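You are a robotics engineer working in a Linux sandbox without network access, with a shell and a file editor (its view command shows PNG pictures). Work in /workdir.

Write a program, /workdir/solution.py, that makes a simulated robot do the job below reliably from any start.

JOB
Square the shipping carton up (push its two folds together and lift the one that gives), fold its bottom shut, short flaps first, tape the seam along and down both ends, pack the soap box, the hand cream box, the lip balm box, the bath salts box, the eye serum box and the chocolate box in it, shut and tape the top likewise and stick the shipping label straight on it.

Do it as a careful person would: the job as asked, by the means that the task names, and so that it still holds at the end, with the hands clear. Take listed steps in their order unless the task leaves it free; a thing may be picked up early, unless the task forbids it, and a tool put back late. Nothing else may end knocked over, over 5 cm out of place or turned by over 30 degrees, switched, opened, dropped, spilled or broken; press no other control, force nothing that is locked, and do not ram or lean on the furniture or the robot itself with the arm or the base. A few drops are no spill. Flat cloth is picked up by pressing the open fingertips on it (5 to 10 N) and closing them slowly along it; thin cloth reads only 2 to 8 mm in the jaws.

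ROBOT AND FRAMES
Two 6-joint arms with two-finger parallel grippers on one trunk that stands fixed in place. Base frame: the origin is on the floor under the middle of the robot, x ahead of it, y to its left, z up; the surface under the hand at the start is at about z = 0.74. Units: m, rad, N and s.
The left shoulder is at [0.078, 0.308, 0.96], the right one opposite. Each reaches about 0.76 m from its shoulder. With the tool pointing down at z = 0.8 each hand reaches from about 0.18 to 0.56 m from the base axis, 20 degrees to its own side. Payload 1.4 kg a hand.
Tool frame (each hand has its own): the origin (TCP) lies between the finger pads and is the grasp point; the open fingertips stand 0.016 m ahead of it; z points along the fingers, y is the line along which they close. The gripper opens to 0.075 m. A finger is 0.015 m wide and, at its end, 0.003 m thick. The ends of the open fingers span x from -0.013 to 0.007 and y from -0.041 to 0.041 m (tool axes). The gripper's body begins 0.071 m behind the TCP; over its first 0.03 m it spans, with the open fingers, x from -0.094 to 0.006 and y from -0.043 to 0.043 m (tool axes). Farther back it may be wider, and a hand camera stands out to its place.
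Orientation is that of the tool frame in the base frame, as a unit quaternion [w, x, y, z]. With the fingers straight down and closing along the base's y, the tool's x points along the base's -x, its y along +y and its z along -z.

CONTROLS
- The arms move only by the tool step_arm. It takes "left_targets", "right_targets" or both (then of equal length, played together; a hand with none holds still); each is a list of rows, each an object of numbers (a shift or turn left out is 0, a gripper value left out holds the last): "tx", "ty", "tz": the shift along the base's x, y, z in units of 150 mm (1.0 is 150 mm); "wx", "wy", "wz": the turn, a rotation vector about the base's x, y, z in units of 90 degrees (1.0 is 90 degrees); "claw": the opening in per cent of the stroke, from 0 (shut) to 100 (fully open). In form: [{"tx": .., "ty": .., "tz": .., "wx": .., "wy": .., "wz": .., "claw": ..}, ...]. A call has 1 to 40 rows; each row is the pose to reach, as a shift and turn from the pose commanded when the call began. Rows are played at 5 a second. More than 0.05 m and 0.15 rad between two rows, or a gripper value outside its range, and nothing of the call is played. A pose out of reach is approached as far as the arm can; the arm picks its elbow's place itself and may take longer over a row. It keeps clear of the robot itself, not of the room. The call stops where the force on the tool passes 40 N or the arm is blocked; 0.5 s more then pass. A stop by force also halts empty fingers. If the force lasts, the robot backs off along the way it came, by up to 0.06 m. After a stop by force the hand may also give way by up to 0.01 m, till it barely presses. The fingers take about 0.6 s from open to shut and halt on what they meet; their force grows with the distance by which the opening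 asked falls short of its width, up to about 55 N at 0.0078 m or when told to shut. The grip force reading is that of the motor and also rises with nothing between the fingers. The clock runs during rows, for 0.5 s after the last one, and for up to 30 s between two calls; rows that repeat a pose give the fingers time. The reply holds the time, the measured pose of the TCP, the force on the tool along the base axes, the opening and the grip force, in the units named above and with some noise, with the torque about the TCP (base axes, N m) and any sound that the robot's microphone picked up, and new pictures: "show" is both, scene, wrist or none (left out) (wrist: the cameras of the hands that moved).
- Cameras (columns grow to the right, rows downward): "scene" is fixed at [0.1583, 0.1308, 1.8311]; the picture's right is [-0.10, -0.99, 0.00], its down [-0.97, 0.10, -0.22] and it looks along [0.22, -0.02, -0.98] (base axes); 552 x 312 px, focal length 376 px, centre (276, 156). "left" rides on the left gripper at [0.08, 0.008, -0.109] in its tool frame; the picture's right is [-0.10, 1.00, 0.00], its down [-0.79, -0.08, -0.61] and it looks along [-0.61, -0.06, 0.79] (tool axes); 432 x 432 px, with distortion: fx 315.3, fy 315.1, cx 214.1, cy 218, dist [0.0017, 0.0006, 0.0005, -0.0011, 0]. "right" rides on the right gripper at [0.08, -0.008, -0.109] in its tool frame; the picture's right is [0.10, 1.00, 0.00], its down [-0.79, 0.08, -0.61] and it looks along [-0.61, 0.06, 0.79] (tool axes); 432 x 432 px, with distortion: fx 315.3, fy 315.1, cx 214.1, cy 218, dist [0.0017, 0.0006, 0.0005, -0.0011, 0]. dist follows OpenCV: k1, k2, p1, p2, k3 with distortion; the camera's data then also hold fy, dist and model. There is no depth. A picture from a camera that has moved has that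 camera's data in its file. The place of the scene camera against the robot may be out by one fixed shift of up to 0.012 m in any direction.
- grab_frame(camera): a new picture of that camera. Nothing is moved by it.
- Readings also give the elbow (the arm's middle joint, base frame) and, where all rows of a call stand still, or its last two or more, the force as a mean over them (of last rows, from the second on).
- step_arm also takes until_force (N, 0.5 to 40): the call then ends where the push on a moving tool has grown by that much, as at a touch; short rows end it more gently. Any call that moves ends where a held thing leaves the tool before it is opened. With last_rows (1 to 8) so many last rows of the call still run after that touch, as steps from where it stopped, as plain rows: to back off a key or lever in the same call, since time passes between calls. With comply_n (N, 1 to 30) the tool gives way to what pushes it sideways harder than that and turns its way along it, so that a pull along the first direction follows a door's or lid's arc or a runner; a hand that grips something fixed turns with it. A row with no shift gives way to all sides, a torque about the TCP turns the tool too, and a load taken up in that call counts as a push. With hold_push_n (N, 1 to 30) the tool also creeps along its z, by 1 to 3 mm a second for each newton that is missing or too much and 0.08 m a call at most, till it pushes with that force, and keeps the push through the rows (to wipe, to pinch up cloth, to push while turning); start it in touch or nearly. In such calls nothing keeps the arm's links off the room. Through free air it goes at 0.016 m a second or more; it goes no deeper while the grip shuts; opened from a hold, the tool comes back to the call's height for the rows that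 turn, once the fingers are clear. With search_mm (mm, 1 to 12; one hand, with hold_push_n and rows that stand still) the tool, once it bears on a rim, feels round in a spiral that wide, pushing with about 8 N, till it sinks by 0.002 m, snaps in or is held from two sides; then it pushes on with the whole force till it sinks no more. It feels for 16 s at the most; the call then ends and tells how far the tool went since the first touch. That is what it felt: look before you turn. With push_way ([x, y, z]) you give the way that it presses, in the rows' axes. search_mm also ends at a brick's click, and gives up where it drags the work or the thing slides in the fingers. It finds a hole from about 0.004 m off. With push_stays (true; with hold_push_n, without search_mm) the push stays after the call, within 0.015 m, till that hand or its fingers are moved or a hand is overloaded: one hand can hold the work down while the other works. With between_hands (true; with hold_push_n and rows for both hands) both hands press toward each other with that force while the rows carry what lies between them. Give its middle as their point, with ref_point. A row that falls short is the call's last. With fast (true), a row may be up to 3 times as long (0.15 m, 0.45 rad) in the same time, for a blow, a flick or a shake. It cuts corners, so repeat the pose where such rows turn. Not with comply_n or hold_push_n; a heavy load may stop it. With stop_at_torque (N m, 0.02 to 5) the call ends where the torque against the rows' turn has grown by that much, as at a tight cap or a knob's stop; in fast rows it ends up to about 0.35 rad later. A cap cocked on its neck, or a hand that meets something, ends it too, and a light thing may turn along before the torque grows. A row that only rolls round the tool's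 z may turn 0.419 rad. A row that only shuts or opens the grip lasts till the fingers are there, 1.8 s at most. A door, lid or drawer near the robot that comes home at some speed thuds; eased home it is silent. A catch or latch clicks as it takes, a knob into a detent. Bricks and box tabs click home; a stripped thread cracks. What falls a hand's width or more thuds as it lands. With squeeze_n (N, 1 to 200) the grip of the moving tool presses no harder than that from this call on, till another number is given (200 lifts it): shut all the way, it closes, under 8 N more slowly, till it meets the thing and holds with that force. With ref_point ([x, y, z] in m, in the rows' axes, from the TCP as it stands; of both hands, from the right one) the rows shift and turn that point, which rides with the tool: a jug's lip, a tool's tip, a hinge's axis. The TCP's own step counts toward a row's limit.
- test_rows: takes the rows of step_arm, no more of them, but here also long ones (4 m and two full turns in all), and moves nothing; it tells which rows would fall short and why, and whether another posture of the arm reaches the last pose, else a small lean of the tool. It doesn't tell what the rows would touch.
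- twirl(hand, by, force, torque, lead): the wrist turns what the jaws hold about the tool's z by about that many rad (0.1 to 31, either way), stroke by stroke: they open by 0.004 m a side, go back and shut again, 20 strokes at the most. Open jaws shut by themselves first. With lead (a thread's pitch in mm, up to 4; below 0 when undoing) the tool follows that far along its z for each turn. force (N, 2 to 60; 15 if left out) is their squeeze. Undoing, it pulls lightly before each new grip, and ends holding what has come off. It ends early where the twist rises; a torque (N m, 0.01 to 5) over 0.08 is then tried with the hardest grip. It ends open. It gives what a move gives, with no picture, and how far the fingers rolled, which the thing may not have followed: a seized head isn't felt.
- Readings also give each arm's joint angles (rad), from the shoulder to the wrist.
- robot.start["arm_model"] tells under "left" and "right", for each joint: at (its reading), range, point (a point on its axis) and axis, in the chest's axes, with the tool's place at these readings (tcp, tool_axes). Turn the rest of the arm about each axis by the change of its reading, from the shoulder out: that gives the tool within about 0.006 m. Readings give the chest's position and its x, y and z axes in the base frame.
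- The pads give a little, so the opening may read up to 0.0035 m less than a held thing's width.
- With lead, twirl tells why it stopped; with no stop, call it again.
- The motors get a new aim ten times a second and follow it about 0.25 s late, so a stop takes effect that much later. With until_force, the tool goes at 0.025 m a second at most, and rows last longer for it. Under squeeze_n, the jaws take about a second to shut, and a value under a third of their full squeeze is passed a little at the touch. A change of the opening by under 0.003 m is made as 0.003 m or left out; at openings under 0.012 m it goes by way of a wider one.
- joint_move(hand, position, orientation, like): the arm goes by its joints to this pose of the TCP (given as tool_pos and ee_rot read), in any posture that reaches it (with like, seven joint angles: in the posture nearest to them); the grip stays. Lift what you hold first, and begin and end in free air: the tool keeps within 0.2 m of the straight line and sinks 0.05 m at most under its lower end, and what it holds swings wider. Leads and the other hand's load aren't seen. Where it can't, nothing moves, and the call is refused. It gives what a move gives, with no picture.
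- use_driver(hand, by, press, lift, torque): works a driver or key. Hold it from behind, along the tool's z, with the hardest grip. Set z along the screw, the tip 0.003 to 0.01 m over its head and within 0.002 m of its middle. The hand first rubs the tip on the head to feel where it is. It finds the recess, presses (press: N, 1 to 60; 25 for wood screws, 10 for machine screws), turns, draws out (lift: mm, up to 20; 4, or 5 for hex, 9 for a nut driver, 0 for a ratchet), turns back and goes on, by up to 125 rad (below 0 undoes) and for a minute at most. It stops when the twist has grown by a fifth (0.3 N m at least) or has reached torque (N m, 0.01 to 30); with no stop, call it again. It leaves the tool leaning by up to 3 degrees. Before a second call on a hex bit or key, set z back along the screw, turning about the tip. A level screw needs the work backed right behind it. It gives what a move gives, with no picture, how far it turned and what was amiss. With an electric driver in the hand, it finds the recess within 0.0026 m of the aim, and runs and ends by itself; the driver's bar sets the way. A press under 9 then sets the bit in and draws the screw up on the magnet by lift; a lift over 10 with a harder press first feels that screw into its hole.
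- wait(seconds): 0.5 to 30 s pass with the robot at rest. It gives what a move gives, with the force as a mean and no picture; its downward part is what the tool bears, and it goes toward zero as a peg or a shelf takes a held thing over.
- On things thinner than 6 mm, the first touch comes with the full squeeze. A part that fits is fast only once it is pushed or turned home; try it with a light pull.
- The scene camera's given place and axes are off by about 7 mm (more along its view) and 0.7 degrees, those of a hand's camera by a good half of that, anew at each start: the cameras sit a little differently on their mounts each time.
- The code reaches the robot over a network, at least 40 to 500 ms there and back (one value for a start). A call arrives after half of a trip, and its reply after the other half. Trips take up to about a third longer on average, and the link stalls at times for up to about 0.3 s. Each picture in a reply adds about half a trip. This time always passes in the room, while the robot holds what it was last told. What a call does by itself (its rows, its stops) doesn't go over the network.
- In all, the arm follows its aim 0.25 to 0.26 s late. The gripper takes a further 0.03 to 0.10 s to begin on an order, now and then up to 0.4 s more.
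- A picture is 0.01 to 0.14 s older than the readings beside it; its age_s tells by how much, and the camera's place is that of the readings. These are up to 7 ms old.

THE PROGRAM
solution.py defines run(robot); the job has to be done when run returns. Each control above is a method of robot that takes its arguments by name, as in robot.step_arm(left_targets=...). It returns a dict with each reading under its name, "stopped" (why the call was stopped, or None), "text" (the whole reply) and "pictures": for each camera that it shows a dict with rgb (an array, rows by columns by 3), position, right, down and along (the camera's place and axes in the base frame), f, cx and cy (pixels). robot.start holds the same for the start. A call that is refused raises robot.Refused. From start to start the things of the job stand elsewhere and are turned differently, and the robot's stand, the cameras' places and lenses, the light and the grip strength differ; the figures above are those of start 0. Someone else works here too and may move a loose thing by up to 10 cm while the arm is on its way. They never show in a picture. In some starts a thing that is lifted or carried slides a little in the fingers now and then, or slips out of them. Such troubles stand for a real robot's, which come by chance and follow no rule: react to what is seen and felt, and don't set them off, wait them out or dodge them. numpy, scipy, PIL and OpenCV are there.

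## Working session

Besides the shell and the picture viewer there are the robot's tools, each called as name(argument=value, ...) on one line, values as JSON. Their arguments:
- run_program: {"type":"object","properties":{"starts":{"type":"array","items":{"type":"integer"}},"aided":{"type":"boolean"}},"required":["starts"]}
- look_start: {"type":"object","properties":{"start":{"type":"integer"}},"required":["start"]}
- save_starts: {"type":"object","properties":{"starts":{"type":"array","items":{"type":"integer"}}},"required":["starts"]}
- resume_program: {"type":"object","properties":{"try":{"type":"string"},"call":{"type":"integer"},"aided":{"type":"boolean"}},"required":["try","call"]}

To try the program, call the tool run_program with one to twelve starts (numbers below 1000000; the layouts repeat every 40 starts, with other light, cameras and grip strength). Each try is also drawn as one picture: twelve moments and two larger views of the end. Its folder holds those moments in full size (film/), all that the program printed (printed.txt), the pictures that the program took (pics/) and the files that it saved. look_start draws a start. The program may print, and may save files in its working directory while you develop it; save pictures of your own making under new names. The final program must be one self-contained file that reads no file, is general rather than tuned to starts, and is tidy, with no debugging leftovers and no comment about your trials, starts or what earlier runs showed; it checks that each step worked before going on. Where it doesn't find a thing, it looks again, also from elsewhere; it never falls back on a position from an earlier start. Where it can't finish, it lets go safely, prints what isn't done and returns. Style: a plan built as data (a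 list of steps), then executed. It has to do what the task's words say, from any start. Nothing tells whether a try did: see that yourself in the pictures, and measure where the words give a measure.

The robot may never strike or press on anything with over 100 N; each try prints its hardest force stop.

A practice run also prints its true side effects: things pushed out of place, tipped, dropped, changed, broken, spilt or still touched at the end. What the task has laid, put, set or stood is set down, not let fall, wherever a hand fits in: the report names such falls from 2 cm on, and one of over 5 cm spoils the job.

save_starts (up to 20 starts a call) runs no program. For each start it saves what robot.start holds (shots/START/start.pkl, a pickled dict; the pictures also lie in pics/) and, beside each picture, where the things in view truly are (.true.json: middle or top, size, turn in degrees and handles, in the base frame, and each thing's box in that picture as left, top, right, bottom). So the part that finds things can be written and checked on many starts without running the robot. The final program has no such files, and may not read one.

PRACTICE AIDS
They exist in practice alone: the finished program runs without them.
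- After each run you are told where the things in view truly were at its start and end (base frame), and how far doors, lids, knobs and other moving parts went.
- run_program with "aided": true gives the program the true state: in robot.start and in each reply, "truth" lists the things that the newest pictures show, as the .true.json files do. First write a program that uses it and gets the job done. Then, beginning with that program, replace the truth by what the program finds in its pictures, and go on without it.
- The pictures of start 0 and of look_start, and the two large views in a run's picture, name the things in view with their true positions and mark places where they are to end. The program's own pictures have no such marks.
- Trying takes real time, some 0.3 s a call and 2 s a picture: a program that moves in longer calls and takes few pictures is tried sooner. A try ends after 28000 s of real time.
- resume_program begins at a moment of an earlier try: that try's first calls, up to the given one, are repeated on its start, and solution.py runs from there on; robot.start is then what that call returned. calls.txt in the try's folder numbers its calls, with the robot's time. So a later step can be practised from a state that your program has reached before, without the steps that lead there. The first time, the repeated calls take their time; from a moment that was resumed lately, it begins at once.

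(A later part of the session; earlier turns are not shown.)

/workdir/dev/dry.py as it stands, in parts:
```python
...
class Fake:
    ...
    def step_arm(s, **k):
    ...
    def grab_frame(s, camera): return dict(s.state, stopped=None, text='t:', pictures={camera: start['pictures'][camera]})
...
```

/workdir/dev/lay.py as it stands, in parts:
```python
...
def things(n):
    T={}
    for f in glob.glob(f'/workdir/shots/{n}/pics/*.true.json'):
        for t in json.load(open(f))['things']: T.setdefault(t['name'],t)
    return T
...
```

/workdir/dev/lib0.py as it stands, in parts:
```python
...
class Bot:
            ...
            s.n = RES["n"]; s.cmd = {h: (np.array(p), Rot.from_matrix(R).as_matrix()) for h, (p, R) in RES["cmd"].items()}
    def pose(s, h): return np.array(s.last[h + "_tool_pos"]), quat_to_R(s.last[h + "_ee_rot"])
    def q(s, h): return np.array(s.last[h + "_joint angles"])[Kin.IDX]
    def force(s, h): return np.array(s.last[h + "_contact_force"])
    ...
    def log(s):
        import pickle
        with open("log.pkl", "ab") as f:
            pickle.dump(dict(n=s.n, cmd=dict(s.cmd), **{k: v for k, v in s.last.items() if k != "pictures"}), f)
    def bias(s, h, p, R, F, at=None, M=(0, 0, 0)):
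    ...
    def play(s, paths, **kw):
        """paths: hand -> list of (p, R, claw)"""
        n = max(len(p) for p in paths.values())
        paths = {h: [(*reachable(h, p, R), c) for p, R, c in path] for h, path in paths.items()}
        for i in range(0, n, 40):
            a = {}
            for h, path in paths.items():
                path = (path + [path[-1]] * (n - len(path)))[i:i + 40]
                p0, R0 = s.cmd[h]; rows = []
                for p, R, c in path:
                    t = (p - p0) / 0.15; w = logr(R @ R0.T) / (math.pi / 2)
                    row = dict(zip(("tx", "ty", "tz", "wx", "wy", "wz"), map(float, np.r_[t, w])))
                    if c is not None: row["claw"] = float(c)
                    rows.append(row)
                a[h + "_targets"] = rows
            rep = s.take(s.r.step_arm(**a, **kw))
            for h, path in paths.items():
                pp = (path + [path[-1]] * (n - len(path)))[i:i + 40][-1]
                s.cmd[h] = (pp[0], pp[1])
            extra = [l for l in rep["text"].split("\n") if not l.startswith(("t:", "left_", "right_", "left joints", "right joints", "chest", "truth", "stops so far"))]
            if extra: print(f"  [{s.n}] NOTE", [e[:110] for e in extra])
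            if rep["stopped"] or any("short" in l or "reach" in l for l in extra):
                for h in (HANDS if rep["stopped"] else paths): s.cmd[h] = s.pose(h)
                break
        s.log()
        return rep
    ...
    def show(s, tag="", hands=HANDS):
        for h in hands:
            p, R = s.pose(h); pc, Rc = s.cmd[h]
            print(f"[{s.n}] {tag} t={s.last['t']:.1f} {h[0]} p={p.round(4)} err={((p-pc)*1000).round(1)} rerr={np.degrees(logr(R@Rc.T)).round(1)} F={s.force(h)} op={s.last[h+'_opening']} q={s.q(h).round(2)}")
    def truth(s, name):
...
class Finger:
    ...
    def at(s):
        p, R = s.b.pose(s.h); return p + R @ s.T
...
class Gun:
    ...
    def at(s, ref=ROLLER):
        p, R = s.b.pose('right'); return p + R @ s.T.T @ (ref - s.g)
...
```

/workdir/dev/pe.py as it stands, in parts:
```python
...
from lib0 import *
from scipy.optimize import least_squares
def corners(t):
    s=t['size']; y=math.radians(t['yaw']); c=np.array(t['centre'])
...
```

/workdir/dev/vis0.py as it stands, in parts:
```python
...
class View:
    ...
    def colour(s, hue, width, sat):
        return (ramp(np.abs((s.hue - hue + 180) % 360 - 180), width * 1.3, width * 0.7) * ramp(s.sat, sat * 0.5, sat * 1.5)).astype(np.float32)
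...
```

View /tmp/m.png

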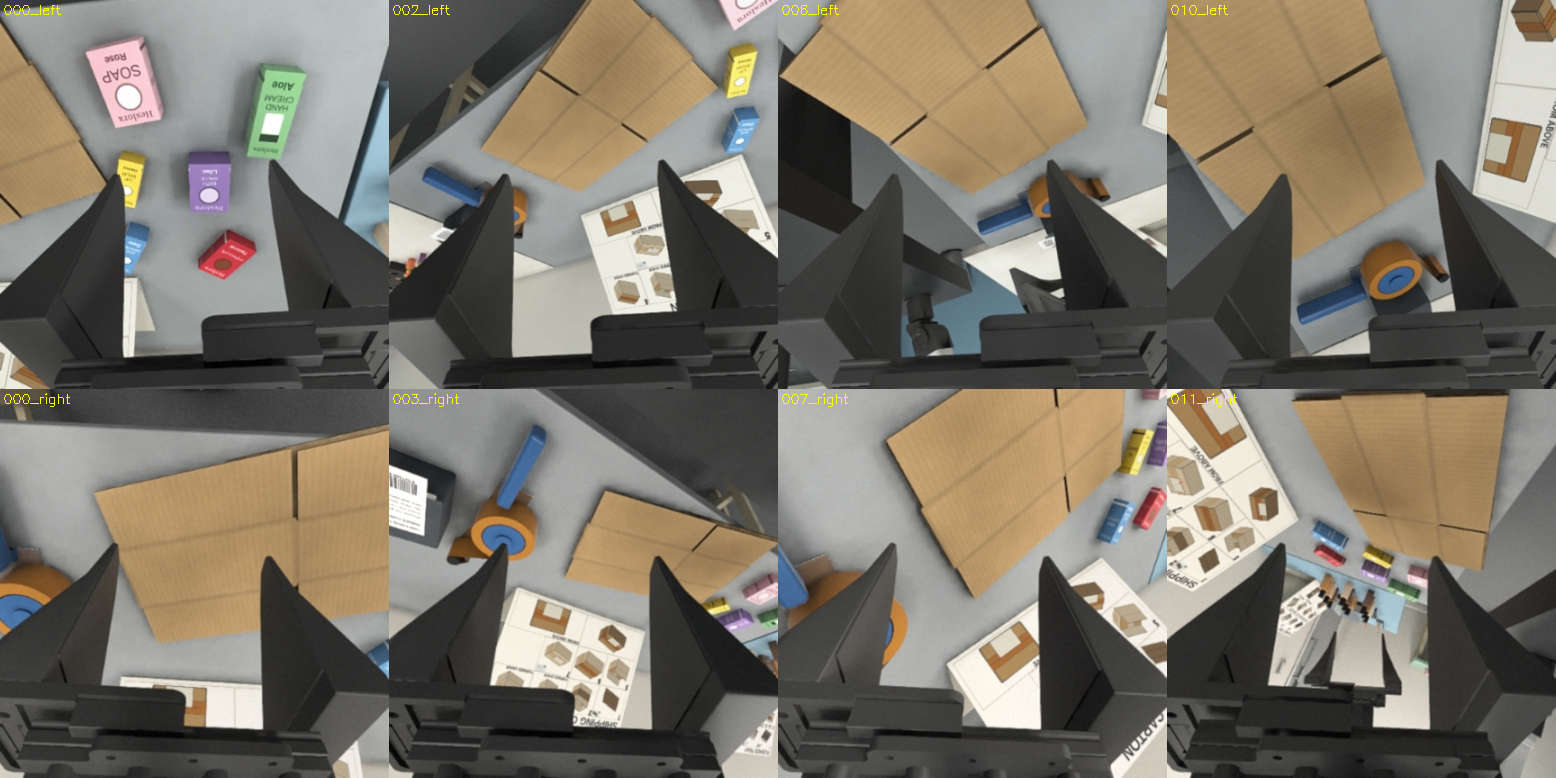

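View /workdir/runs/058_start13/film.png

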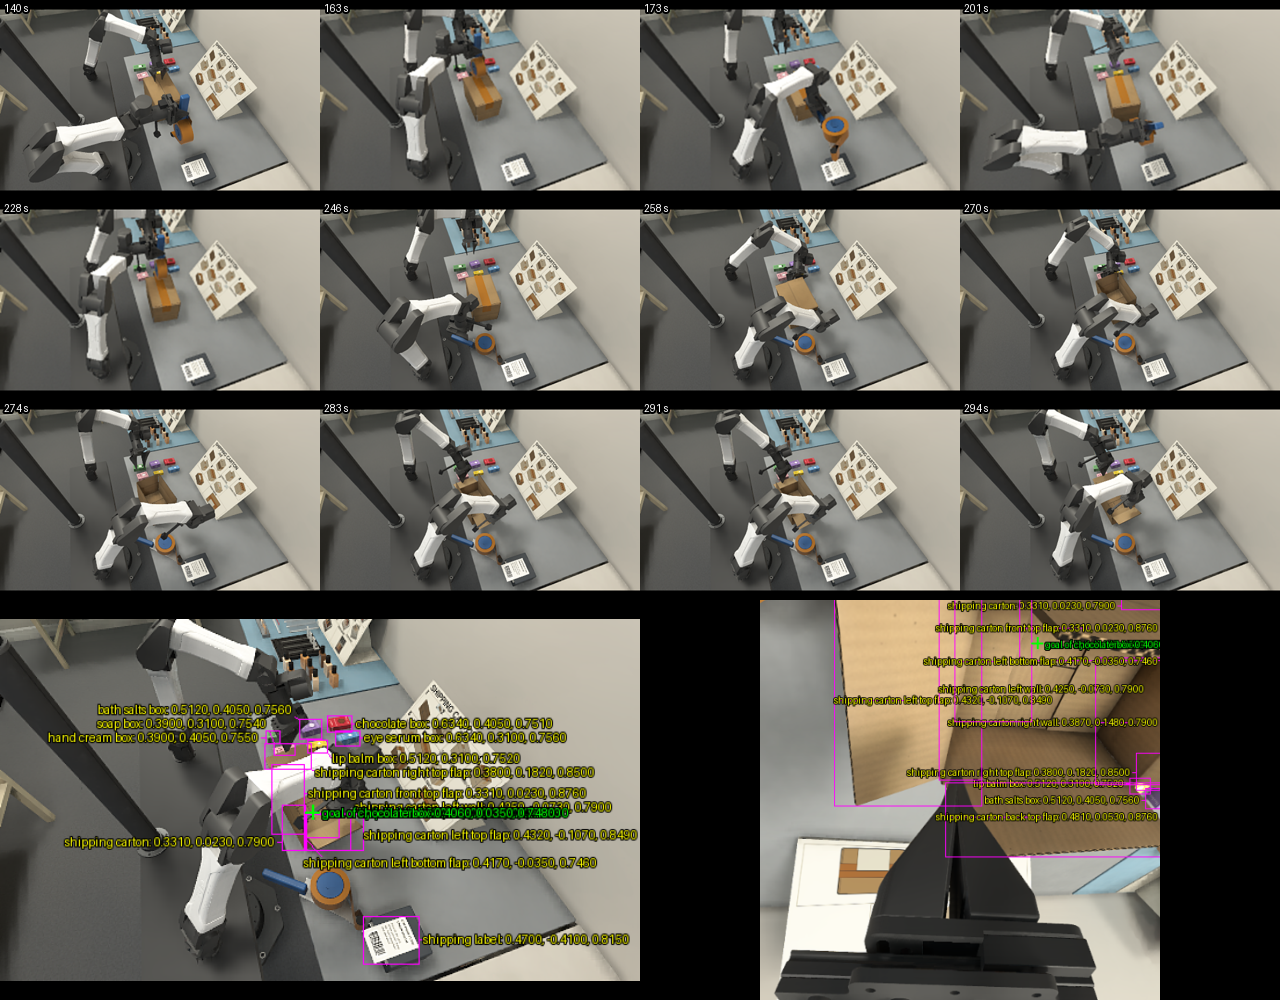

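```bash
mkdir -p /workdir/src; cd /workdir/src
cat > a_base.py <<'EOF'
"""Make up a shipping carton, pack it, tape it and label it, with two arms.

The arms' readings are off by some degrees, so the program first calibrates each arm
against the flat carton and then plans in true coordinates.  The joints are springs of
known stiffness: a force is exerted by commanding a pose beyond the one to stand at.
Things are found by fitting their known shapes to the hand cameras' pictures.

Lengths are in metres, forces in newtons, joint angles in radians, all other angles in degrees.
"""
import math
from collections import namedtuple

import cv2
import numpy as np
from scipy.spatial.transform import Rotation

HANDS = ("left", "right")
SIDE = {"left": 1, "right": -1}
TABLE = 0.74


class Trouble(Exception):
    """A step did not go as it should."""


# ---------------------------------------------------------------- geometry

def V(*values):
    return np.array(values, float)


def unit(v):
    return v / (np.linalg.norm(v) + 1e-12)


def cosd(angle):
    return math.cos(math.radians(angle))


def sind(angle):
    return math.sin(math.radians(angle))


def wrap(angle, period=360):
    return (angle + period / 2) % period - period / 2


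def mix(a, b, share):
    return a + (b - a) * share


def ramp(x, zero, one):
    return np.clip((x - zero) / (one - zero), 0, 1)


def rotation(vector):
    return cv2.Rodrigues(np.array(vector, float))[0]


def rotation_vector(R):
    return Rotation.from_matrix(R).as_rotvec()


def Rx(angle):
    return rotation((math.radians(angle), 0, 0))


def Ry(angle):
    return rotation((0, math.radians(angle), 0))


def Rz(angle):
    return rotation((0, 0, math.radians(angle)))


def frame(z, y):
    """Axes with this z, and with y as near to the given one as can be."""
    z = unit(z)
    y = unit(y - z * (y @ z))
    return np.stack([np.cross(y, z), y, z], 1)


ZERO, UP = V(0, 0, 0), V(0, 0, 1)
DOWN = Ry(180)


class Place(namedtuple("Place", "x y yaw")):
    """Where a thing stands; called with a point in the thing's own axes, it gives that point."""

    def __call__(self, x=0.0, y=0.0, z=0.0):
        return V(self.x, self.y, 0) + self.axes @ V(x, y, z)

    @property
    def axes(self):
        return Rz(self.yaw)

    def carry(self, points):
        return points @ self.axes.T + V(self.x, self.y, 0)

    def towards(self, other, share):
        return Place(*mix(V(*self), V(*other), share))

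    def distance(self, other):
        return math.hypot(self.x - other.x, self.y - other.y)


EOF
cat > b_rig.py <<'EOF'
# ---------------------------------------------------------------- the arms

SHOULDER_OUT, UPPER_ARM, FOREARM, ELBOW_ZERO = 0.02, 0.264, 0.2523, -0.240
WRIST, TOOL_AHEAD, TOOL_ASIDE = 0.074, 0.1664, 0.044
LOWEST = V(-2.571, -1.524, 0.5, -1.524, 0.047, -2.047)
HIGHEST = V(3.007, 2.047, 3.042, 1.524, 3.095, 2.047)
STIFFNESS = V(80, 80, 80, 10, 10, 10)
TIP = V(0, 0, 0.016)
STROKE = 0.075
HOME = V(0.55, -0.55, 1.85, 1.4, 1.57, 0)
# How far the joint zeros, the base (shift, turn) and the camera (shift, turn) may be off.
ERROR_SPREAD = np.repeat([0.016, 0.05, 0.012, 0.008, 0.005, 0.006], 3)


class Aim(namedtuple("Aim", "position R ref wrench claw")):
    """A pose of the TCP, the tool point that matters, the wrench to exert, and the opening."""

    @property
    def point(self):
        return self.position + self.R @ self.ref

    def shifted(self, by):
        return self._replace(position=self.position + by)

    def towards(self, other, share):
        R = rotation(rotation_vector(other.R @ self.R.T) * share) @ self.R
        point = mix(self.position + self.R @ other.ref, other.point, share)
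        return other._replace(position=point - R @ other.ref, R=R, wrench=mix(self.wrench, other.wrench, share))


def aim(point, R, force=ZERO, ref=TIP, claw=None):
    """The tool point ref stands at this point and pushes with this force."""
    return Aim(point - R @ ref, R, ref, np.r_[force, np.cross(R @ ref, force)], claw)


class Arm:
    """One arm's geometry, and how far its readings are off."""

    def __init__(self, name):
        self.name, self.side = name, SIDE[name]
        self.base = V(0.06, 0.3 * self.side, 0.9602)
        self.error = np.zeros(len(ERROR_SPREAD))

    def chain(self, q):
        """The pose that these readings claim, and each joint's axis with a point on it."""
        heading, bend, roll = -self.side * q[0], self.side * (q[4] - math.pi / 2), -self.side * q[5]
        out = V(math.cos(heading), math.sin(heading), 0)
        across = V(-out[1], out[0], 0)

        def link(angle):
            return math.sin(angle) * out + math.cos(angle) * UP

        shoulder = self.base + SHOULDER_OUT * out
        elbow = shoulder + UPPER_ARM * link(q[1])
        wrist = elbow + FOREARM * link(q[1] + q[2] + ELBOW_ZERO)
        pitch = q[1] + q[2] + q[3]
        hand = wrist + WRIST * link(pitch)
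        x0 = link(pitch + math.pi / 2)
        z = math.cos(bend) * link(pitch) + math.sin(bend) * across
        y0 = math.cos(bend) * across - math.sin(bend) * link(pitch)
        x, y = math.cos(roll) * x0 + math.sin(roll) * y0, math.cos(roll) * y0 - math.sin(roll) * x0
        axes = [-self.side * UP, across, across, across, -self.side * x0, -self.side * z]
        points = [self.base, shoulder, elbow, wrist, hand, hand]
        return hand + TOOL_AHEAD * z + TOOL_ASIDE * x, np.array([x, y, z]).T, np.array(axes), np.array(points)

    def jacobian(self, q, ref=ZERO):
        p, R, axes, points = self.chain(q + self.error[:6])
        return np.vstack([np.cross(axes, p + R @ ref - points).T, axes.T])

    def pose(self, q, error=None):
        """Where the tool truly is at these readings."""
        error = self.error if error is None else error
        p, R = self.chain(q + error[:6])[:2]
        turn = rotation(error[9:12])
        return self.base + error[6:9] + turn @ (p - self.base), turn @ R

    def joints(self, p, R):
        """The readings at which the tool truly has this pose, whatever the joints' limits."""
        turn = rotation(self.error[9:12]).T
        R = turn @ R
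        x, z = R[:, 0], R[:, 2]
        hand = turn @ (p - self.base - self.error[6:9]) - TOOL_AHEAD * z - TOOL_ASIDE * x
        heading = math.atan2(hand[1], hand[0])
        out = V(math.cos(heading), math.sin(heading), 0)
        bend = math.asin(np.clip(z @ V(-out[1], out[0], 0), -1, 1))
        pitch = (math.atan2(z @ out, z[2]) + 1.14) % (2 * math.pi) - 1.14
        x0 = math.cos(pitch) * out - math.sin(pitch) * UP
        roll = math.atan2(x @ np.cross(z, x0), x @ x0)
        r, h = hand @ out - SHOULDER_OUT - WRIST * math.sin(pitch), hand[2] - WRIST * math.cos(pitch)
        elbow = math.acos(np.clip((r * r + h * h - UPPER_ARM ** 2 - FOREARM ** 2) / (2 * UPPER_ARM * FOREARM), -1, 1))
        q1 = math.atan2(r, h) - math.atan2(FOREARM * math.sin(elbow), UPPER_ARM + FOREARM * math.cos(elbow))
        q2 = elbow - ELBOW_ZERO
        return V(-self.side * heading, q1, q2, pitch - q1 - q2, math.pi / 2 + self.side * bend,
                 -self.side * roll) - self.error[:6]

    def margin(self, target):
        """How far the joints are from their limits at this aim."""
        q = self.joints(target.position, target.R)
        return min((q - LOWEST).min(), (HIGHEST - q).min())

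    def solve(self, target):
        """Readings to stand at and to command.  Where a joint runs out, the tool's lean gives way."""
        q = self.joints(target.position, target.R)
        spring = self.jacobian(np.clip(q, LOWEST, HIGHEST)).T @ target.wrench / STIFFNESS
        low, high = np.maximum(LOWEST, LOWEST - spring), np.minimum(HIGHEST, HIGHEST - spring)
        weights = V(1, 1, 1, 0.03, 0.03, 0.03)
        for _ in range(12 if ((q < low) | (q > high)).any() else 0):
            q = np.clip(q, low, high)
            p, R = self.pose(q)
            miss = weights * np.r_[target.point - p - R @ target.ref, rotation_vector(target.R @ R.T)]
            J = weights[:, None] * self.jacobian(q, target.ref)
            pull = np.linalg.solve(J.T @ J + 1e-5 * np.eye(6), J.T @ miss)
            J[:, ((q <= low) & (pull < 0)) | ((q >= high) & (pull > 0))] = 0
            q = q + np.clip(np.linalg.solve(J.T @ J + 1e-5 * np.eye(6), J.T @ miss), -0.2, 0.2)
        q = np.clip(q, low, high)
        return q, q + spring


class Rig:
    """The robot, moved in true coordinates."""

    def __init__(self, robot):
        self.robot, self.reading = robot, dict(robot.start)
        self.arms = {hand: Arm(hand) for hand in HANDS}
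        self.aims, self.commanded = {}, {}
        self.heard = ""
        for hand in HANDS:
            self.forget(hand)

    def take(self, reply):
        self.reading.update(reply)
        self.heard += " ".join(line for line in reply["text"].split("\n") if "heard" in line)
        return reply

    def read_pose(self, hand):
        w, x, y, z = self.reading[hand + "_ee_rot"]
        return V(*self.reading[hand + "_tool_pos"]), Rotation.from_quat([x, y, z, w]).as_matrix()

    def q(self, hand):
        return np.delete(self.reading[hand + "_joint angles"], 2)

    def pose(self, hand):
        return self.arms[hand].pose(self.q(hand))

    def point(self, hand, ref=TIP):
        p, R = self.pose(hand)
        return p + R @ ref

    def opening(self, hand):
        return self.reading[hand + "_opening"]

    def forget(self, hand):
        """Take the hand to be commanded to where it is, as it is after a stop."""
        self.commanded[hand] = self.read_pose(hand)
        self.aims[hand] = aim(*self.pose(hand), ref=ZERO)

    def play(self, paths, **options):
        """Play one aim a row for each hand.  Returns why the robot stopped, if it did."""
        poses = {hand: [self.commanded[hand] + (self.aims[hand],)] for hand in paths}
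        for targets in zip(*paths.values()):
            new = {hand: self.arms[hand].chain(self.arms[hand].solve(target)[1])[:2] + (target,)
                   for hand, target in zip(paths, targets)}
            legs = {hand: (poses[hand][-1], new[hand][0] - poses[hand][-1][0],
                           rotation_vector(new[hand][1] @ poses[hand][-1][1].T)) for hand in paths}
            count = max(max(1, math.ceil(np.linalg.norm(shift) / 0.048), math.ceil(np.linalg.norm(turn) / 0.145))
                        for _, shift, turn in legs.values())
            for hand, ((p, R, _), shift, turn) in legs.items():
                poses[hand] += [(p + shift * k / count, rotation(turn * k / count) @ R, new[hand][2])
                                for k in range(1, count + 1)]
        for first in range(1, len(poses[next(iter(paths))]), 40):
            rows = {hand + "_targets": [self.row(hand, *pose) for pose in poses[hand][first:first + 40]]
                    for hand in paths}
            reply = self.take(self.robot.step_arm(**rows, **options))
            if reply["stopped"]:
                for hand in HANDS:
                    self.forget(hand)
                return reply["stopped"]
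            for hand in paths:
                p, R, target = poses[hand][first:first + 40][-1]
                self.commanded[hand], self.aims[hand] = (p, R), target._replace(claw=None)
        return None

    def row(self, hand, p, R, target):
        p0, R0 = self.commanded[hand]
        values = np.r_[(p - p0) / 0.15, rotation_vector(R @ R0.T) / (math.pi / 2)]
        row = dict(zip(("tx", "ty", "tz", "wx", "wy", "wz"), map(float, values)))
        if target.claw is not None:
            row["claw"] = float(np.clip(100 * target.claw / STROKE, 0, 100))
        return row

    def move(self, *stages, step=0.012, may_stop=False, **options):
        """Take the hands in straight lines through stages: dicts of an aim for each hand.

        A stage may set its own "step" (metres a row) and "hold" (rows to stay there).
        """
        hands = [hand for hand in HANDS if any(hand in stage for stage in stages)]
        now, paths = dict(self.aims), {hand: [] for hand in hands}
        for stage in stages:
            goal = {hand: stage.get(hand, now[hand]) for hand in hands}
            count = max(rows_between(now[hand], goal[hand], stage.get("step", step)) for hand in hands)
            for hand in hands:
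                paths[hand] += [now[hand].towards(goal[hand], k / count) for k in range(1, count + 1)]
                paths[hand] += [goal[hand]] * stage.get("hold", 0)
            now.update(goal)
        stopped = self.play(paths, **options)
        if stopped and not may_stop:
            raise Trouble(f"the move was stopped: {stopped}")
        return stopped

    def go(self, hand, *targets, **options):
        return self.move(*({hand: target} for target in targets), **options)

    def swing(self, **goals):
        """Take the hands through free air by turning their joints evenly."""
        ends = {hand: [self.arms[hand].solve(target)[0] for target in (self.aims[hand], goal)]
                for hand, goal in goals.items()}
        count = max(1 + int(np.abs(last - first).max() / 0.09) for first, last in ends.values())
        paths = {}
        for hand, goal in goals.items():
            paths[hand] = []
            for share in np.arange(1, count) / count:
                p, R = self.arms[hand].pose(mix(*ends[hand], share))
                paths[hand].append(self.aims[hand].towards(goal, share)._replace(position=p, R=R))
            paths[hand].append(goal)
        stopped = self.play(paths)
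        if stopped:
            raise Trouble(f"the move was stopped: {stopped}")

    def grip(self, hand, opening, **options):
        self.move({hand: self.aims[hand]._replace(claw=opening), "hold": 2}, **options)

    def settle(self, **targets):
        """Correct the commands by what the hands trail, so that they stand at these aims."""
        for _ in range(2):
            misses = {hand: target.point - self.point(hand, target.ref) for hand, target in targets.items()}
            if max(map(np.linalg.norm, misses.values())) > 0.0012:
                self.move({hand: self.aims[hand].shifted(np.clip(miss, -0.01, 0.01)) for hand, miss in misses.items()})

    def wait(self, seconds):
        self.take(self.robot.wait(seconds=seconds))

    def home(self, hand):
        return aim(*self.arms[hand].pose(HOME), ref=ZERO, claw=STROKE)

    def view(self, hand):
        picture = self.take(self.robot.grab_frame(camera=hand))["pictures"][hand]
        return View(picture, self.arms[hand], self.q(hand), self.read_pose(hand), self.opening(hand))


def rows_between(a, b, step):
    way = np.linalg.norm(b.point - a.position - a.R @ b.ref)
    turn = np.linalg.norm(rotation_vector(b.R @ a.R.T))
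    return max(1, math.ceil(way / step), math.ceil(turn / 0.12), math.ceil(np.linalg.norm((b.wrench - a.wrench)[:3]) / 4))


EOF
cat > /tmp/t.py <<'EOF'
exec(open('/workdir/src/a_base.py').read()); exec(open('/workdir/src/b_rig.py').read())
import pickle,time
G={}; exec(open('/workdir/dev/lib0.py').read(),G)
rng=np.random.default_rng(0)
for h in HANDS:
    a=Arm(h); w=0
    for _ in range(300):
        q=V(rng.uniform(-0.5,1.2),rng.uniform(-0.6,1.2),rng.uniform(0.7,2.6),rng.uniform(-1.4,1.4),rng.uniform(0.3,2.8),rng.uniform(-2,2))
        a.error[:]=0; p,R=a.pose(q); p2,R2=G['afk'](h,q); w=max(w,np.abs(p-p2).max(),np.abs(R-R2).max())
        a.error=rng.normal(size=18)*ERROR_SPREAD; p,R=a.pose(q); e=np.abs(a.joints(p,R)-q).max()
        if e>1e-6 and a.chain(q)[3][4][0]>0.15: print(q,e)
        a.error[9:12]=0;p,R=a.pose(q); J=np.array([np.r_[a.pose(q+1e-6*d)[0]-p,rotation_vector(a.pose(q+1e-6*d)[1]@R.T)]*1e6 for d in np.eye(6)]).T; w=max(w,np.abs(J-a.jacobian(q)).max()*1e-2)
    print(h,w)
a=Arm('left')
for x in (0.45,0.55,0.6,0.66,0.72):
    t=aim(V(x,0.3,0.76),DOWN,V(0,0,-5)); t0=time.time(); q,qc=a.solve(t); p,R=a.pose(q); print(x,q.round(2),(p+R@TIP-t.point).round(4),np.degrees(rotation_vector(R@DOWN.T)).round(1),round(time.time()-t0,4))
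EOF
python3 /tmp/t.py
```

```text
left 3.742348487767444e-09
right 3.4877115975134875e-09
0.45 [-0.    0.82  1.5   0.82  1.57 -0.  ] [0. 0. 0.] [ 0. -0.  0.] 0.0004
0.55 [0.   1.33 0.5  1.29 1.57 0.  ] [-0.0001  0.     -0.    ] [ 0.  -1.2  0. ] 0.0037
0.6 [0.   1.33 0.5  1.1  1.57 0.  ] [-0.0007  0.     -0.0001] [  0.  -12.1   0. ] 0.0034
0.66 [0.   1.35 0.5  0.86 1.57 0.  ] [-0.0015  0.     -0.0002] [  0.  -25.1   0. ] 0.0031
0.72 [0.   1.39 0.5  0.57 1.57 0.  ] [-0.0026  0.     -0.0001] [  0.  -38.8   0. ] 0.0029
```

```bash
cd /workdir; cat > /tmp/col.py <<'EOF'
import sys,pickle,json,glob; sys.path.insert(0,'/workdir/dev')
exec(open('/workdir/dev/lib0.py').read()); exec(open('/workdir/dev/vis0.py').read())
from collections import defaultdict
S=defaultdict(list)
for n in range(40):
    st=pickle.load(open(f'/workdir/shots/{n}/start.pkl','rb'))
    for h in HANDS:
        v=View(st['pictures'][h]); T=json.load(open(f'/workdir/shots/{n}/pics/000_{h}.true.json'))['things']
        for t in T:
            if (t['name'].endswith('box') or 'gun' in t['name'] or 'label' in t['name']) and 'box' in t:
                l,tp,r,b=[int(max(0,x)) for x in t['box']]
                if b>230 or (r-l)*(b-tp)<900: continue
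                hu,sa,lu=v.hue[tp:b,l:r].ravel(),v.sat[tp:b,l:r].ravel(),v.lum[tp:b,l:r].ravel(); m=sa>0.1
                if 'label' in t['name']: S[t['name']].append((np.percentile(lu,90),np.median(v.lum[:200][(v.sat[:200]<0.08)&(v.lum[:200]>100)]),np.median(sa[lu>np.percentile(lu,80)]),0,0)); continue
                if 'gun' in t['name']:
                    for nm,mm in (('gun blue',m&(hu>60)),('gun orange',m&(hu<0)&(sa>0.6))):
                        if mm.sum()>200: S[nm].append((np.median(hu[mm]),np.percentile(sa[mm],15),np.median(sa[mm]),np.percentile(sa[mm],85),np.median(lu[mm])))
                    continue
                if m.sum()<300: continue
                z=np.exp(1j*np.radians(hu[m])).mean(); h0=np.degrees(np.angle(z)); m&=np.abs((hu-h0+180)%360-180)<30
                if m.sum()<300: continue
                S[t['name']].append((h0+np.median((hu[m]-h0+180)%360-180),np.percentile(sa[m],15),np.median(sa[m]),np.percentile(sa[m],85),np.median(lu[m])))
for k,a in S.items():
    a=np.array(a); print(k,len(a)); print('   ',np.percentile(a,[3,50,97],axis=0).T.round(2).tolist())
EOF
python3 /tmp/col.py; cat shots/13/pics/000_left.json | head -40 | tr -d '\n '; python3 - <<'EOF'
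import sys; sys.path.insert(0,'/workdir/dev'); from lay import things
print([t for k,t in things(5).items() if 'gun' in k or 'feed' in k or 'tape' in k]); print(sorted({k for n in range(40) for k in things(n)}))
EOF
```

```text
soap box 37
    [[7.48, 9.55, 14.49], [0.11, 0.19, 0.23], [0.14, 0.23, 0.28], [0.24, 0.28, 0.3], [92.22, 196.19, 218.11]]
hand cream box 35
    [[-131.91, -131.38, -129.98], [0.22, 0.27, 0.33], [0.34, 0.41, 0.45], [0.39, 0.45, 0.48], [122.57, 152.02, 190.18]]
lip balm box 17
    [[-83.08, -80.77, -79.95], [0.33, 0.37, 0.51], [0.75, 0.86, 0.93], [0.85, 0.97, 1.04], [117.68, 145.11, 164.73]]
bath salts box 19
    [[59.54, 60.52, 61.27], [0.17, 0.22, 0.26], [0.36, 0.4, 0.42], [0.43, 0.45, 0.47], [114.62, 152.18, 172.57]]
chocolate box 1
    [[6.79, 6.79, 6.79], [0.53, 0.53, 0.53], [0.98, 0.98, 0.98], [1.17, 1.17, 1.17], [100.92, 100.92, 100.92]]
{"position":[0.2116,0.338,1.0984],"right":[0.1039,0.9946,0.0054],"down":[0.7855,-0.0853,0.6131],"along":[0.6102,-0.0594,-0.79],"f":315.3,"cx":214.1,"cy":218.0,"fy":315.1,"dist":[0.0017,0.0006,0.0005,-0.0011,0],"model":"radial","age_s":0.108}[{'name': 'blue tape gun', 'centre': [0.51, -0.211, 0.769], 'size': [0.307, 0.125, 0.058], 'yaw': 11.0, 'tilt': 0, 'foot_top_z': [0.74, 0.798], 'handles': [[0.422, -0.246, 0.769]], 'box': [269, 64, 347, 104]}]
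['bath salts box', 'blue tape gun', 'carton leaflet', 'chocolate box', 'eye serum box', 'flat cocoa foundation bottle', 'flat tan foundation bottle', 'hand cream box', 'lip balm box', 'shipping carton', 'shipping carton back bottom flap', 'shipping carton back top flap', 'shipping carton back wall', 'shipping carton front bottom flap', 'shipping carton front top flap', 'shipping carton inside', 'shipping carton left bottom flap', 'shipping carton left top flap', 'shipping carton left wall', 'shipping carton right bottom flap', 'shipping carton right top flap', 'shipping carton right wall', 'shipping label', 'soap box']
```

```bash
cd /workdir/src
sed -i 's/HOME = V(0.55, -0.55, 1.85, 1.4, 1.57, 0)/HOME = V(0.55, -0.55, 1.85, 1.5, 1.57, 0)/' b_rig.py
python3 - <<'EOF'
s=open('b_rig.py').read()
s=s.replace("import cv2","import cv2")
s=s.replace("""        self.error = np.zeros(len(ERROR_SPREAD))
""","""        self.error = np.zeros(len(ERROR_SPREAD))
        self.camera = V(0.08, 0.008 * self.side, -0.109)
        self.sight = unit(V(-0.33, 0, 0.94))
        self.shade = None
""")
s=s.replace('''        return q, q + spring

''','''        return q, q + spring

    def gaze(self, eye, target, roll=0):
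        """An aim with the camera near eye, the target in its clear view, and the wrist so rolled."""
        def misses(q):
            p, R = self.pose(q)
            camera = p + R @ self.camera
            return np.r_[camera - eye, unit(target - camera) - R @ self.sight, 0.05 * (q[5] - math.radians(roll))]

        first = V(-self.side * math.atan2(*(target - self.base)[1::-1]), 0, 1.6, 1.2, 1.57, math.radians(roll))
        q = least_squares(misses, np.clip(first, LOWEST + 0.01, HIGHEST - 0.01), bounds=(LOWEST, HIGHEST), ftol=1e-4).x
        return aim(*self.pose(q), ref=ZERO, claw=STROKE)

''')
s=s.replace("self.read_pose(hand), self.opening(hand))","self.read_pose(hand))")
open('b_rig.py','w').write(s)
s=open('a_base.py').read().replace("from scipy.spatial","from scipy.optimize import least_squares\nfrom scipy.spatial"); open('a_base.py','w').write(s)
EOF
cat > c_vision.py <<'EOF'
# ---------------------------------------------------------------- seeing

Colour = namedtuple("Colour", "hue width weakest strongest")
Fit = namedtuple("Fit", "x share count")
CORNERS = np.array([(i, j, k) for i in (0, 1) for j in (0, 1) for k in (0, 1)], float)


def block(low, high):
    return V(*low) + CORNERS * (V(*high) - V(*low))


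class View:
    """A hand camera's picture, with hue and saturation taken against the grey of hand and table."""

    def __init__(self, picture, arm, q, claimed):
        self.arm, self.q = arm, q
        p, R = claimed
        axes = Rotation.from_matrix(np.array([picture[k] for k in ("right", "down", "along")]).T).as_matrix()
        self.mount = R.T @ (V(*picture["position"]) - p), R.T @ axes
        self.focal, self.centre = V(picture["f"], picture.get("fy", picture["f"])), V(picture["cx"], picture["cy"])
        logs = np.log(cv2.GaussianBlur(picture["rgb"].astype(np.float32), (0, 0), 0.7) + 6)
        self.light = np.exp(logs.mean(-1)) - 6
        chroma = logs[..., ::2] - logs[..., 1:2]
        grey = np.median(chroma[-32:].reshape(-1, 2), 0) + V(-0.015, 0.015)
        plain = (np.linalg.norm(chroma - grey, axis=-1) < 0.08) & (self.light > 100)
        if plain.sum() > 3000:
            grey = np.median(chroma[plain], 0)
        chroma -= grey
        self.saturation = np.linalg.norm(chroma, axis=-1)
        self.hue = np.degrees(np.arctan2(chroma[..., 1], chroma[..., 0]))

    def camera(self, error=None):
        error = self.arm.error if error is None else error
        p, R = self.arm.pose(self.q, error)
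        return p + R @ (self.mount[0] + error[12:15]), R @ rotation(error[15:18]) @ self.mount[1]

    def project(self, points, camera=None):
        position, axes = camera or self.camera()
        local = (points - position) @ axes
        return local[..., :2] / np.maximum(local[..., 2:], 0.02) * self.focal + self.centre

    def on_level(self, pixel, z):
        """Where the ray through this pixel meets that height."""
        position, axes = self.camera()
        ray = axes @ np.r_[(pixel - self.centre) / self.focal, 1]
        return position + ray * (z - position[2]) / min(ray[2], -0.05)

    def masked(self, image):
        """The image with NaN where the open fingers hide the view."""
        image = image.astype(np.float32)
        if self.arm.shade is not None:
            image[self.arm.shade] = np.nan
        return image

    def showing(self, colour):
        """For each pixel, from 0 to 1, whether it has this colour."""
        off = np.abs(wrap(self.hue - colour.hue))
        return self.masked(ramp(off, 1.3 * colour.width, 0.7 * colour.width)
                           * ramp(self.saturation, 0.5 * colour.weakest, 1.5 * colour.weakest)
                           * ramp(self.saturation, 1.1 * colour.strongest, 0.9 * colour.strongest))

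    def sample(self, image, points):
        """The image's values where these points show; NaN where they are not in view."""
        pixels = self.project(np.reshape(points, (-1, 1, 3))).astype(np.float32)
        return cv2.remap(image, pixels, None, cv2.INTER_LINEAR, borderValue=np.nan)[:, 0]


def raster(solids, shape, scale=1.0):
    """The silhouette of projected convex solids."""
    mask = np.zeros(shape, np.uint8)
    for corners in np.round(((np.clip(solids, -4000, 4000) + 0.5) * scale - 0.5) * 16).astype(np.int32):
        cv2.fillConvexPoly(mask, cv2.convexHull(corners), 1, shift=4)
    return mask


def between(solids, samples):
    k, i, j = samples[:, :3].astype(int).T
    return mix(solids[k, i], solids[k, j], samples[:, 3:4])


def outline(solids, shape, gap):
    """Samples along a silhouette; each is a solid, two of its corners, a share, and the outward normal."""
    samples = [np.zeros((0, 6))]
    for k, corners in enumerate(solids):
        hull = cv2.convexHull(corners.astype(np.float32), returnPoints=False)[:, 0]
        for i, j in zip(hull, np.roll(hull, -1)):
            way = corners[j] - corners[i]
            count = int(np.linalg.norm(way) / gap)
            if 0 < count < 500:
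                normal = unit(V(way[1], -way[0]))
                normal *= np.sign(normal @ (corners[i] - corners.mean(0)) + 1e-9)
                samples.append(np.c_[np.tile([k, i, j], (count, 1)), (np.arange(count) + 0.5) / count,
                                     np.tile(normal, (count, 1))])
    samples = np.vstack(samples)
    pixels = between(solids, samples)
    samples = samples[((pixels > 4) & (pixels < V(*shape[::-1]) - 5)).all(1)]
    outside = np.round(between(solids, samples) + 1.6 * samples[:, 4:]).astype(int)
    return samples[raster(solids, shape)[outside[:, 1], outside[:, 0]] == 0]


def edges(image, pixels, normals, reach):
    """Along each normal: how far off the best step out of the colour is, whether there is one, and whether in view."""
    if not len(pixels):
        return np.zeros(0), np.zeros(0, bool), np.zeros(0, bool)
    width, size = 3, 2 * reach + 1
    ways = np.arange(-reach - width, reach + width + 1)
    places = (pixels[:, None] + ways[None, :, None] * normals[:, None]).astype(np.float32)
    values = cv2.remap(image, places, None, cv2.INTER_LINEAR, borderValue=np.nan)
    steps = sum(values[:, width - k:width - k + size] - values[:, width + k:width + k + size]
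                for k in range(1, width + 1)) / width
    in_view, steps, rows = ~np.isnan(steps[:, reach]), np.nan_to_num(steps), np.arange(len(pixels))
    best = (steps * (1 - 0.3 * np.abs(np.arange(size) - reach) / reach)).argmax(1)
    around = np.clip(best[:, None] + np.arange(-2, 3), 0, size - 1)
    weights = np.maximum(steps[rows[:, None], around] - 0.5 * steps[rows, best][:, None], 0) + 1e-9
    return (around * weights).sum(1) / weights.sum(1) - reach, steps[rows, best] > 0.45, in_view


def fit_outline(x, mean, spread, scene, images, reaches, gap=7, more=lambda x: np.zeros(0)):
    """Fit x so that the solids scene(x), projected into each image, have that image's outline.

    mean and spread are the prior; more(x) gives further misses, in pixels.
    """
    x, share, count = V(*x), 0.0, 0
    for reach in reaches:
        found, in_view = [], 0
        for solids, image in zip(scene(x), images):
            samples = outline(solids, image.shape, gap)
            pixels, normals = between(solids, samples), samples[:, 4:]
            offsets, good, seen = edges(image, pixels, normals, reach)
            found.append((samples[good], ((pixels * normals).sum(1) + offsets)[good]))
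            in_view += seen.sum()

        def misses(at):
            return np.concatenate([(between(solids, samples) * samples[:, 4:]).sum(1) - goal
                                   for solids, (samples, goal) in zip(scene(at), found)] + [more(at)])

        miss, scale, change = misses(x), max(1.0, reach / 4), np.zeros(len(x))
        J = np.stack([(misses(x + 1e-3 * way) - miss) * 1e3 for way in np.diag(spread)], 1)
        for _ in range(6):
            weights = 0.25 / (scale + (miss + J @ change) ** 2 / scale) ** 2
            weights[len(miss) - len(more(x)):] = 0.5
            change = -np.linalg.solve(J.T @ (weights[:, None] * J) + np.eye(len(x)),
                                      J.T @ (weights * miss) + (x - mean) / spread)
        x = x + change * spread
        count = int((np.abs(miss + J @ change) < 2.5).sum())
        share = count / max(in_view, 1)
    return Fit(x, share, count)


def fit_area(seeds, steps, scene, images):
    """The x, near the best of the seeds, whose silhouette covers most of the colour and least else."""
    gains = [cv2.resize(np.nan_to_num(2 * image - 1), None, fx=0.25, fy=0.25, interpolation=cv2.INTER_AREA)
             for image in images]

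    def score(x):
        return sum((gain * raster(solids, gain.shape, 0.25)).sum() for solids, gain in zip(scene(x), gains))

    x = max((V(*seed) for seed in seeds), key=score)
    ways = [way for way in np.vstack([np.diag(steps), -np.diag(steps)]) if way.any()]
    best = score(x)
    for scale in (1, 0.5, 0.25, 0.125):
        for _ in range(12):
            before = best
            for way in ways:
                trial = score(x + scale * way)
                if trial > best:
                    x, best = x + scale * way, trial
            if best == before:
                break
    return x


def blobs(views, images, z, region, least=60):
    """Middles, at this height, of the biggest patches of a colour within (x0, x1, y0, y1)."""
    found = []
    for view, image in zip(views, images):
        _, _, stats, middles = cv2.connectedComponentsWithStats((image > 0.5).astype(np.uint8))
        for area, middle in zip(stats[1:, cv2.CC_STAT_AREA], middles[1:]):
            if area > least:
                x, y, _ = view.on_level(middle, z)
                if region[0] < x < region[1] and region[2] < y < region[3]:
                    found.append((area, x, y))
    return [(x, y) for _, x, y in sorted(found, reverse=True)[:5]]


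def locate(views, images, solids, seeds, steps, spread, mean=None, gap=5):
    """Fit the parameters of solids(x) to these images, coarsely from the seeds and then finely."""
    if not len(seeds):
        return Fit(None, 0.0, 0)
    cameras = [view.camera() for view in views]

    def scene(x):
        shape = solids(x)
        return [view.project(shape, camera) for view, camera in zip(views, cameras)]

    x = fit_area(seeds, steps, scene, images)
    return fit_outline(x, x if mean is None else mean, V(*spread), scene, images, (12, 8, 5, 4), gap)


def fingertips(views):
    """What the open fingers hide in these views, and the pixels of their two tips."""
    brightest = np.max([view.light for view in views], 0)
    _, labels = cv2.connectedComponents((brightest < 0.62 * np.median(brightest[:150])).astype(np.uint8))
    shade = np.isin(labels, [labels[310, 70], labels[310, 370], labels[420, 216]]) & (labels > 0)
    p, R = views[0].arm.pose(views[0].q)
    tips = []
    for column, row in views[0].project(FINGERTIPS @ R.T + p).astype(int):
        rows, columns = np.nonzero(shade[row - 28:row + 28, column - 25:column + 25])
        if not len(rows) or rows.min() == 0:
            raise Trouble("the fingertips do not stand out in the pictures")
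        tips.append((column - 25 + columns[rows < rows.min() + 3].mean(), row - 28 + rows.min()))
    return cv2.dilate(shade.astype(np.uint8), np.ones((9, 9))) > 0, np.array(tips)


EOF
cat > d_things.py <<'EOF'
# ---------------------------------------------------------------- the things

CARD = Colour(-58, 16, 0.19, 0.62)
FINGERTIPS = np.array([(0.005, -0.039, 0.016), (0.005, 0.039, 0.016)])
BOARD_THICKNESS = 0.0035


def flat_panel(y0, y1, z0, z1, half):
    corners = block((-half, y0, TABLE), (half, y1, TABLE + BOARD_THICKNESS))
    corners[:, 2] += np.where(CORNERS[:, 1] > 0, z1, z0)
    return corners


# The flat carton: each wall, and the same again with its two flaps.  Its folds are at y = -0.185 and 0.185.
FLAT = np.array([flat_panel(y0 + inset, y1 - inset, z0, z1, half)
                 for y0, y1, z0, z1, flaps in ((-0.035, 0.185, 0, 0, 0.1235), (-0.185, -0.035, 0.005, 0, 0.1192),
                                               (0.035, 0.185, 0.006, 0.0035, 0.1192),
                                               (-0.185, 0.035, 0.006, 0.006, 0.1235))
                 for inset, half in ((-0.001, 0.048), (0.0028, flaps))])


def find_flat(views):
    images = [view.showing(CARD) for view in views]
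    seeds = [(x, y, yaw) for x, y in blobs(views, images, TABLE, (0.15, 0.7, -0.4, 0.4), 1500)
             for yaw in (-45, -20, 0, 20, 45)]
    return locate(views, images, lambda x: Place(*x).carry(FLAT), seeds, (0.03, 0.03, 10), (0.05, 0.05, 20), gap=7)


def fit_arms(views, flat):
    """Both arms' errors and the flat carton's place, from its outline in all these views."""
    arms = {view.arm.name: view.arm for view in views}
    size, tips = len(ERROR_SPREAD), {}
    for hand, arm in arms.items():
        arm.error = np.zeros(size)
        own = [view for view in views if view.arm is arm]
        arm.shade, pixels = fingertips(own)
        tips[hand] = own[0], pixels

    def error(x, hand):
        return x[3:].reshape(2, size)[HANDS.index(hand)]

    def scene(x):
        shape = Place(*x[:3]).carry(FLAT)
        return [view.project(shape, view.camera(error(x, view.arm.name))) for view in views]

    def tip_misses(x):
        misses = []
        for hand, (view, pixels) in tips.items():
            p, R = view.arm.pose(view.q, error(x, hand))
            misses.append(view.project(FINGERTIPS @ R.T + p, view.camera(error(x, hand))) - pixels)
        return np.ravel(misses)

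    mean = np.r_[flat, np.zeros(2 * size)]
    fit = fit_outline(mean, mean, np.r_[0.1, 0.1, 30, ERROR_SPREAD, ERROR_SPREAD], scene,
                      [view.showing(CARD) for view in views], (50, 40, 25, 15, 8, 5, 4), more=tip_misses)
    for hand, arm in arms.items():
        arm.error = error(fit.x, hand)
    return fit


EOF
cat > /workdir/dev/load.py <<'EOF'
import sys,pickle,glob,time,json,os
sys.path.insert(0,'/workdir/dev')
for _f in sorted(glob.glob('/workdir/src/[a-y]_*.py')): exec(compile(open(_f).read(),_f,'exec'))
np.set_printoptions(suppress=True,linewidth=200)
def overlay(view,rgb,solids,col=(255,0,255)):
    im=rgb.copy()
    for sh in solids:
        px=view.project(sh); S=outline(px,im.shape[:2],4)
        for u in between(px,S): cv2.circle(im,(int(round(u[0])),int(round(u[1]))),0,col,-1)
    return im
def sheet(ims,cols,path='/tmp/m.png',sc=1):
    ims=[cv2.resize(i,None,fx=sc,fy=sc,interpolation=cv2.INTER_AREA if sc<1 else cv2.INTER_CUBIC) for i in ims]; ims+=[ims[0]*0]*(-len(ims)%cols)
    cv2.imwrite(path,np.vstack([np.hstack(ims[i:i+cols]) for i in range(0,len(ims),cols)])[...,::-1])
EOF
cat > /tmp/t.py <<'EOF'
exec(open('/workdir/dev/load.py').read()); from lay import things
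out={}
for st in (13,0,5,19,27,31):
    D=pickle.load(open(f'/workdir/runs/059_start{st}/views.pkl','rb'))['views']; arms={h:Arm(h) for h in HANDS}
    vs=[View(v['pic'],arms[v['h']],v['q'],v['pose']) for v in D]; t=things(st)['shipping carton']; c=V(*t['centre'])+Rz(t['yaw']+90)@V(0,-0.075,0)
    t0=time.time(); f=find_flat(vs[:2]); t1=time.time(); g=fit_arms(vs,f.x); t2=time.time()
    print(st,'truth',c[:2].round(3),t['yaw']+90,'coarse',f.x.round(3),'fit',g.x[:3].round(3),round(g.share,2),g.count,round(t1-t0,1),round(t2-t1,1))
    for h in HANDS:
        e=arms[h].error; print('   ',h[0],np.degrees(e[:6]).round(1),(e[6:9]*1000).round(0),np.degrees(e[9:12]).round(1),(e[12:15]*1000).round(1),np.degrees(e[15:]).round(1))
    out[st]={h:(arms[h].error,arms[h].shade) for h in HANDS}
pickle.dump(out,open('/tmp/cal.pkl','wb'))
EOF
python3 /tmp/t.py
```

```text
13 truth [0.485 0.035] 0.0 coarse [0.497 0.035 1.827] fit [ 0.475  0.036 -0.153] 0.98 3239 0.0 1.4
    l [-0.1  0.2  0.3  1.4  0.8 -1.5] [-3. -2.  1.] [0.2 0.1 0. ] [ 0.4 -0.7 -2. ] [-0.7 -0.4  0.1]
    r [-0.3  0.4  0.8  2.4 -0.7 -3. ] [ 3.  2. -2.] [ 0.2 -0.3 -0.1] [2.1 2.6 0.3] [0.1 0.2 0.2]
0 truth [0.383 0.099] 15.0 coarse [ 0.386  0.103 17.799] fit [ 0.375  0.096 14.522] 0.96 2938 0.0 1.5
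    l [ 0.1  0.7 -0.2  0.8 -0.7  0.4] [-5.  2. -4.] [-0.1 -0.5 -0. ] [ 0.  -1.   3.8] [0.  0.2 0.1]
    r [-0.2  0.7  1.   2.2  0.3  3.7] [ 5. -2.  3.] [ 0.3  0.  -0.1] [-0.2  1.6  1.3] [ 0.  -0.1  0. ]
5 truth [0.526 0.071] 4.0 coarse [0.531 0.062 4.824] fit [0.519 0.078 4.464] 0.98 3140 0.0 1.4
    l [ 0.   0.8 -0.3  0.8  1.6 -4.2] [-6. -2. -2.] [ 0.3 -0.7 -0. ] [ 3.5  2.  -8.5] [-0.5 -0.3  0.1]
    r [-0.3 -0.3  0.4  2.2 -2.3 -1.1] [ 6.  2. -6.] [ 0.5 -0.  -0.1] [1.1 1.6 1.2] [-0.3  0.2 -0.1]
19 truth [0.385 0.035] 0.0 coarse [ 0.401  0.046 -6.746] fit [0.383 0.032 0.3  ] 0.98 2852 0.0 1.3
    l [-0.5  0.7  0.1  3.4 -2.9  6. ] [11.  5. -2.] [ 1.  -0.1  0.1] [-0.9  0.2 -5.1] [-0.2 -0.7 -0.3]
    r [ 0.2  0.4 -0.2 -2.2  1.7  1.3] [-11.  -5.   1.] [0.7 0.1 0.1] [-4.6 -2.3 -0.7] [ 0.3 -0.2 -0.1]
27 truth [ 0.42  -0.017] -13.0 coarse [  0.423  -0.028 -22.486] fit [  0.423  -0.012 -12.477] 0.99 3137 0.0 1.3
    l [-0.2  0.4 -0.3  2.7  2.6  1.7] [10. -2.  2.] [0.7 0.2 0.1] [-0.  -1.3 -5.7] [-0.2 -0.5  0. ]
    r [ 0.3  0.4 -0.4 -2.8  0.1 -0.7] [-10.   2.  -4.] [ 0.1 -0.7  0.1] [-1.4 -3.8  2.9] [ 0.2 -0.2 -0. ]
31 truth [ 0.492 -0.004] 1.0 coarse [0.49  0.006 2.466] fit [ 0.499 -0.004  0.367] 0.98 3094 0.0 1.3
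    l [-0.1  0.2 -0.2 -0.6 -0.3 -1.2] [4. 0. 1.] [ 0.5 -0.1  0. ] [-4.7  2.6  3.8] [ 0.2 -0.2 -0. ]
    r [ 0.2 -0.   0.6 -3.2  1.7  3.1] [-5. -0.  1.] [ 0.4 -0.1  0. ] [ 5.1  3.4 -7. ] [ 0.2  0.2 -0.1]
```

```bash
cd /workdir; cat > /tmp/t.py <<'EOF'
exec(open('/workdir/dev/load.py').read()); from lay import things
C=pickle.load(open('/tmp/cal.pkl','rb')); fitc={13:(0.475,0.036),0:(0.375,0.096),5:(0.519,0.078),19:(0.383,0.032),27:(0.423,-0.012),31:(0.499,-0.004)}
for st in C:
    t=things(st)['shipping carton']; c=V(*t['centre'])+Rz(t['yaw']+90)@V(0,-0.075,0); g=np.r_[c[:2]-fitc[st],0]; S=pickle.load(open(f'/workdir/shots/{st}/start.pkl','rb'))
    for h in HANDS:
        a=Arm(h); out=[]
        qs=[np.delete(S[h+'_joint angles'],2),np.delete(S['arm_model'][h]['at'],2)]+[a.joints(V(x,y*a.side,z),DOWN) for x,y,z in ((0.3,0.3,0.95),(0.4,0.1,0.8),(0.4,0.3,0.8))]
        for q in qs: out.append(((a.pose(q,C[st][h][0])[0]+g-a.pose(q)[0])*1000).round(0))
        print(st,h[0],*out)
EOF
python3 /tmp/t.py
```

```text
13 l [-0. -0. -0.] [-0. -0. -0.] [-1.  1. -0.] [ 0.  5. -2.] [-2.  1. -1.]
13 r [  5. -11.  -3.] [  5. -11.  -3.] [-1. -0. -3.] [-0. -8. -2.] [-3. -0. -2.]
0 l [ 3.  1. -5.] [ 3.  1. -5.] [ 1.  2. -4.] [ 0.  4. -4.] [ 1.  2. -4.]
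0 r [ 7. -9. -3.] [ 7. -9. -3.] [-1.  1. -2.] [-0. -7. -2.] [-4.  1. -2.]
5 l [-3. -5. -0.] [-3. -5. -0.] [-0. -1. -0.] [ 2.  1. -3.] [-0. -1. -1.]
5 r [  2. -10.  -1.] [  2. -10.  -1.] [ 2. -0. -5.] [ 2. -6. -1.] [ 2.  0. -4.]
19 l [ 0. -5. -0.] [ 0. -5. -0.] [-1. -2. -1.] [-3. 10. -5.] [-3.  1. -2.]
19 r [0. 4. 0.] [0. 4. 0.] [ 1. -5. -2.] [ 0.  2. -2.] [ 0. -3. -3.]
27 l [-1.  2.  1.] [-1.  2.  1.] [-3.  1.  3.] [ 2.  7. -2.] [-4.  3.  1.]
27 r [-6.  8. -3.] [-6.  8. -3.] [ 1. -2. -3.] [-1.  5. -2.] [ 2. -1. -2.]
31 l [0. 3. 3.] [0. 3. 3.] [1. 1. 1.] [ 1.  1. -1.] [1. 3. 1.]
31 r [-1.  7. -1.] [-1.  7. -1.] [-0. -2. -3.] [-0.  5. -1.] [-1. -0. -2.]
```

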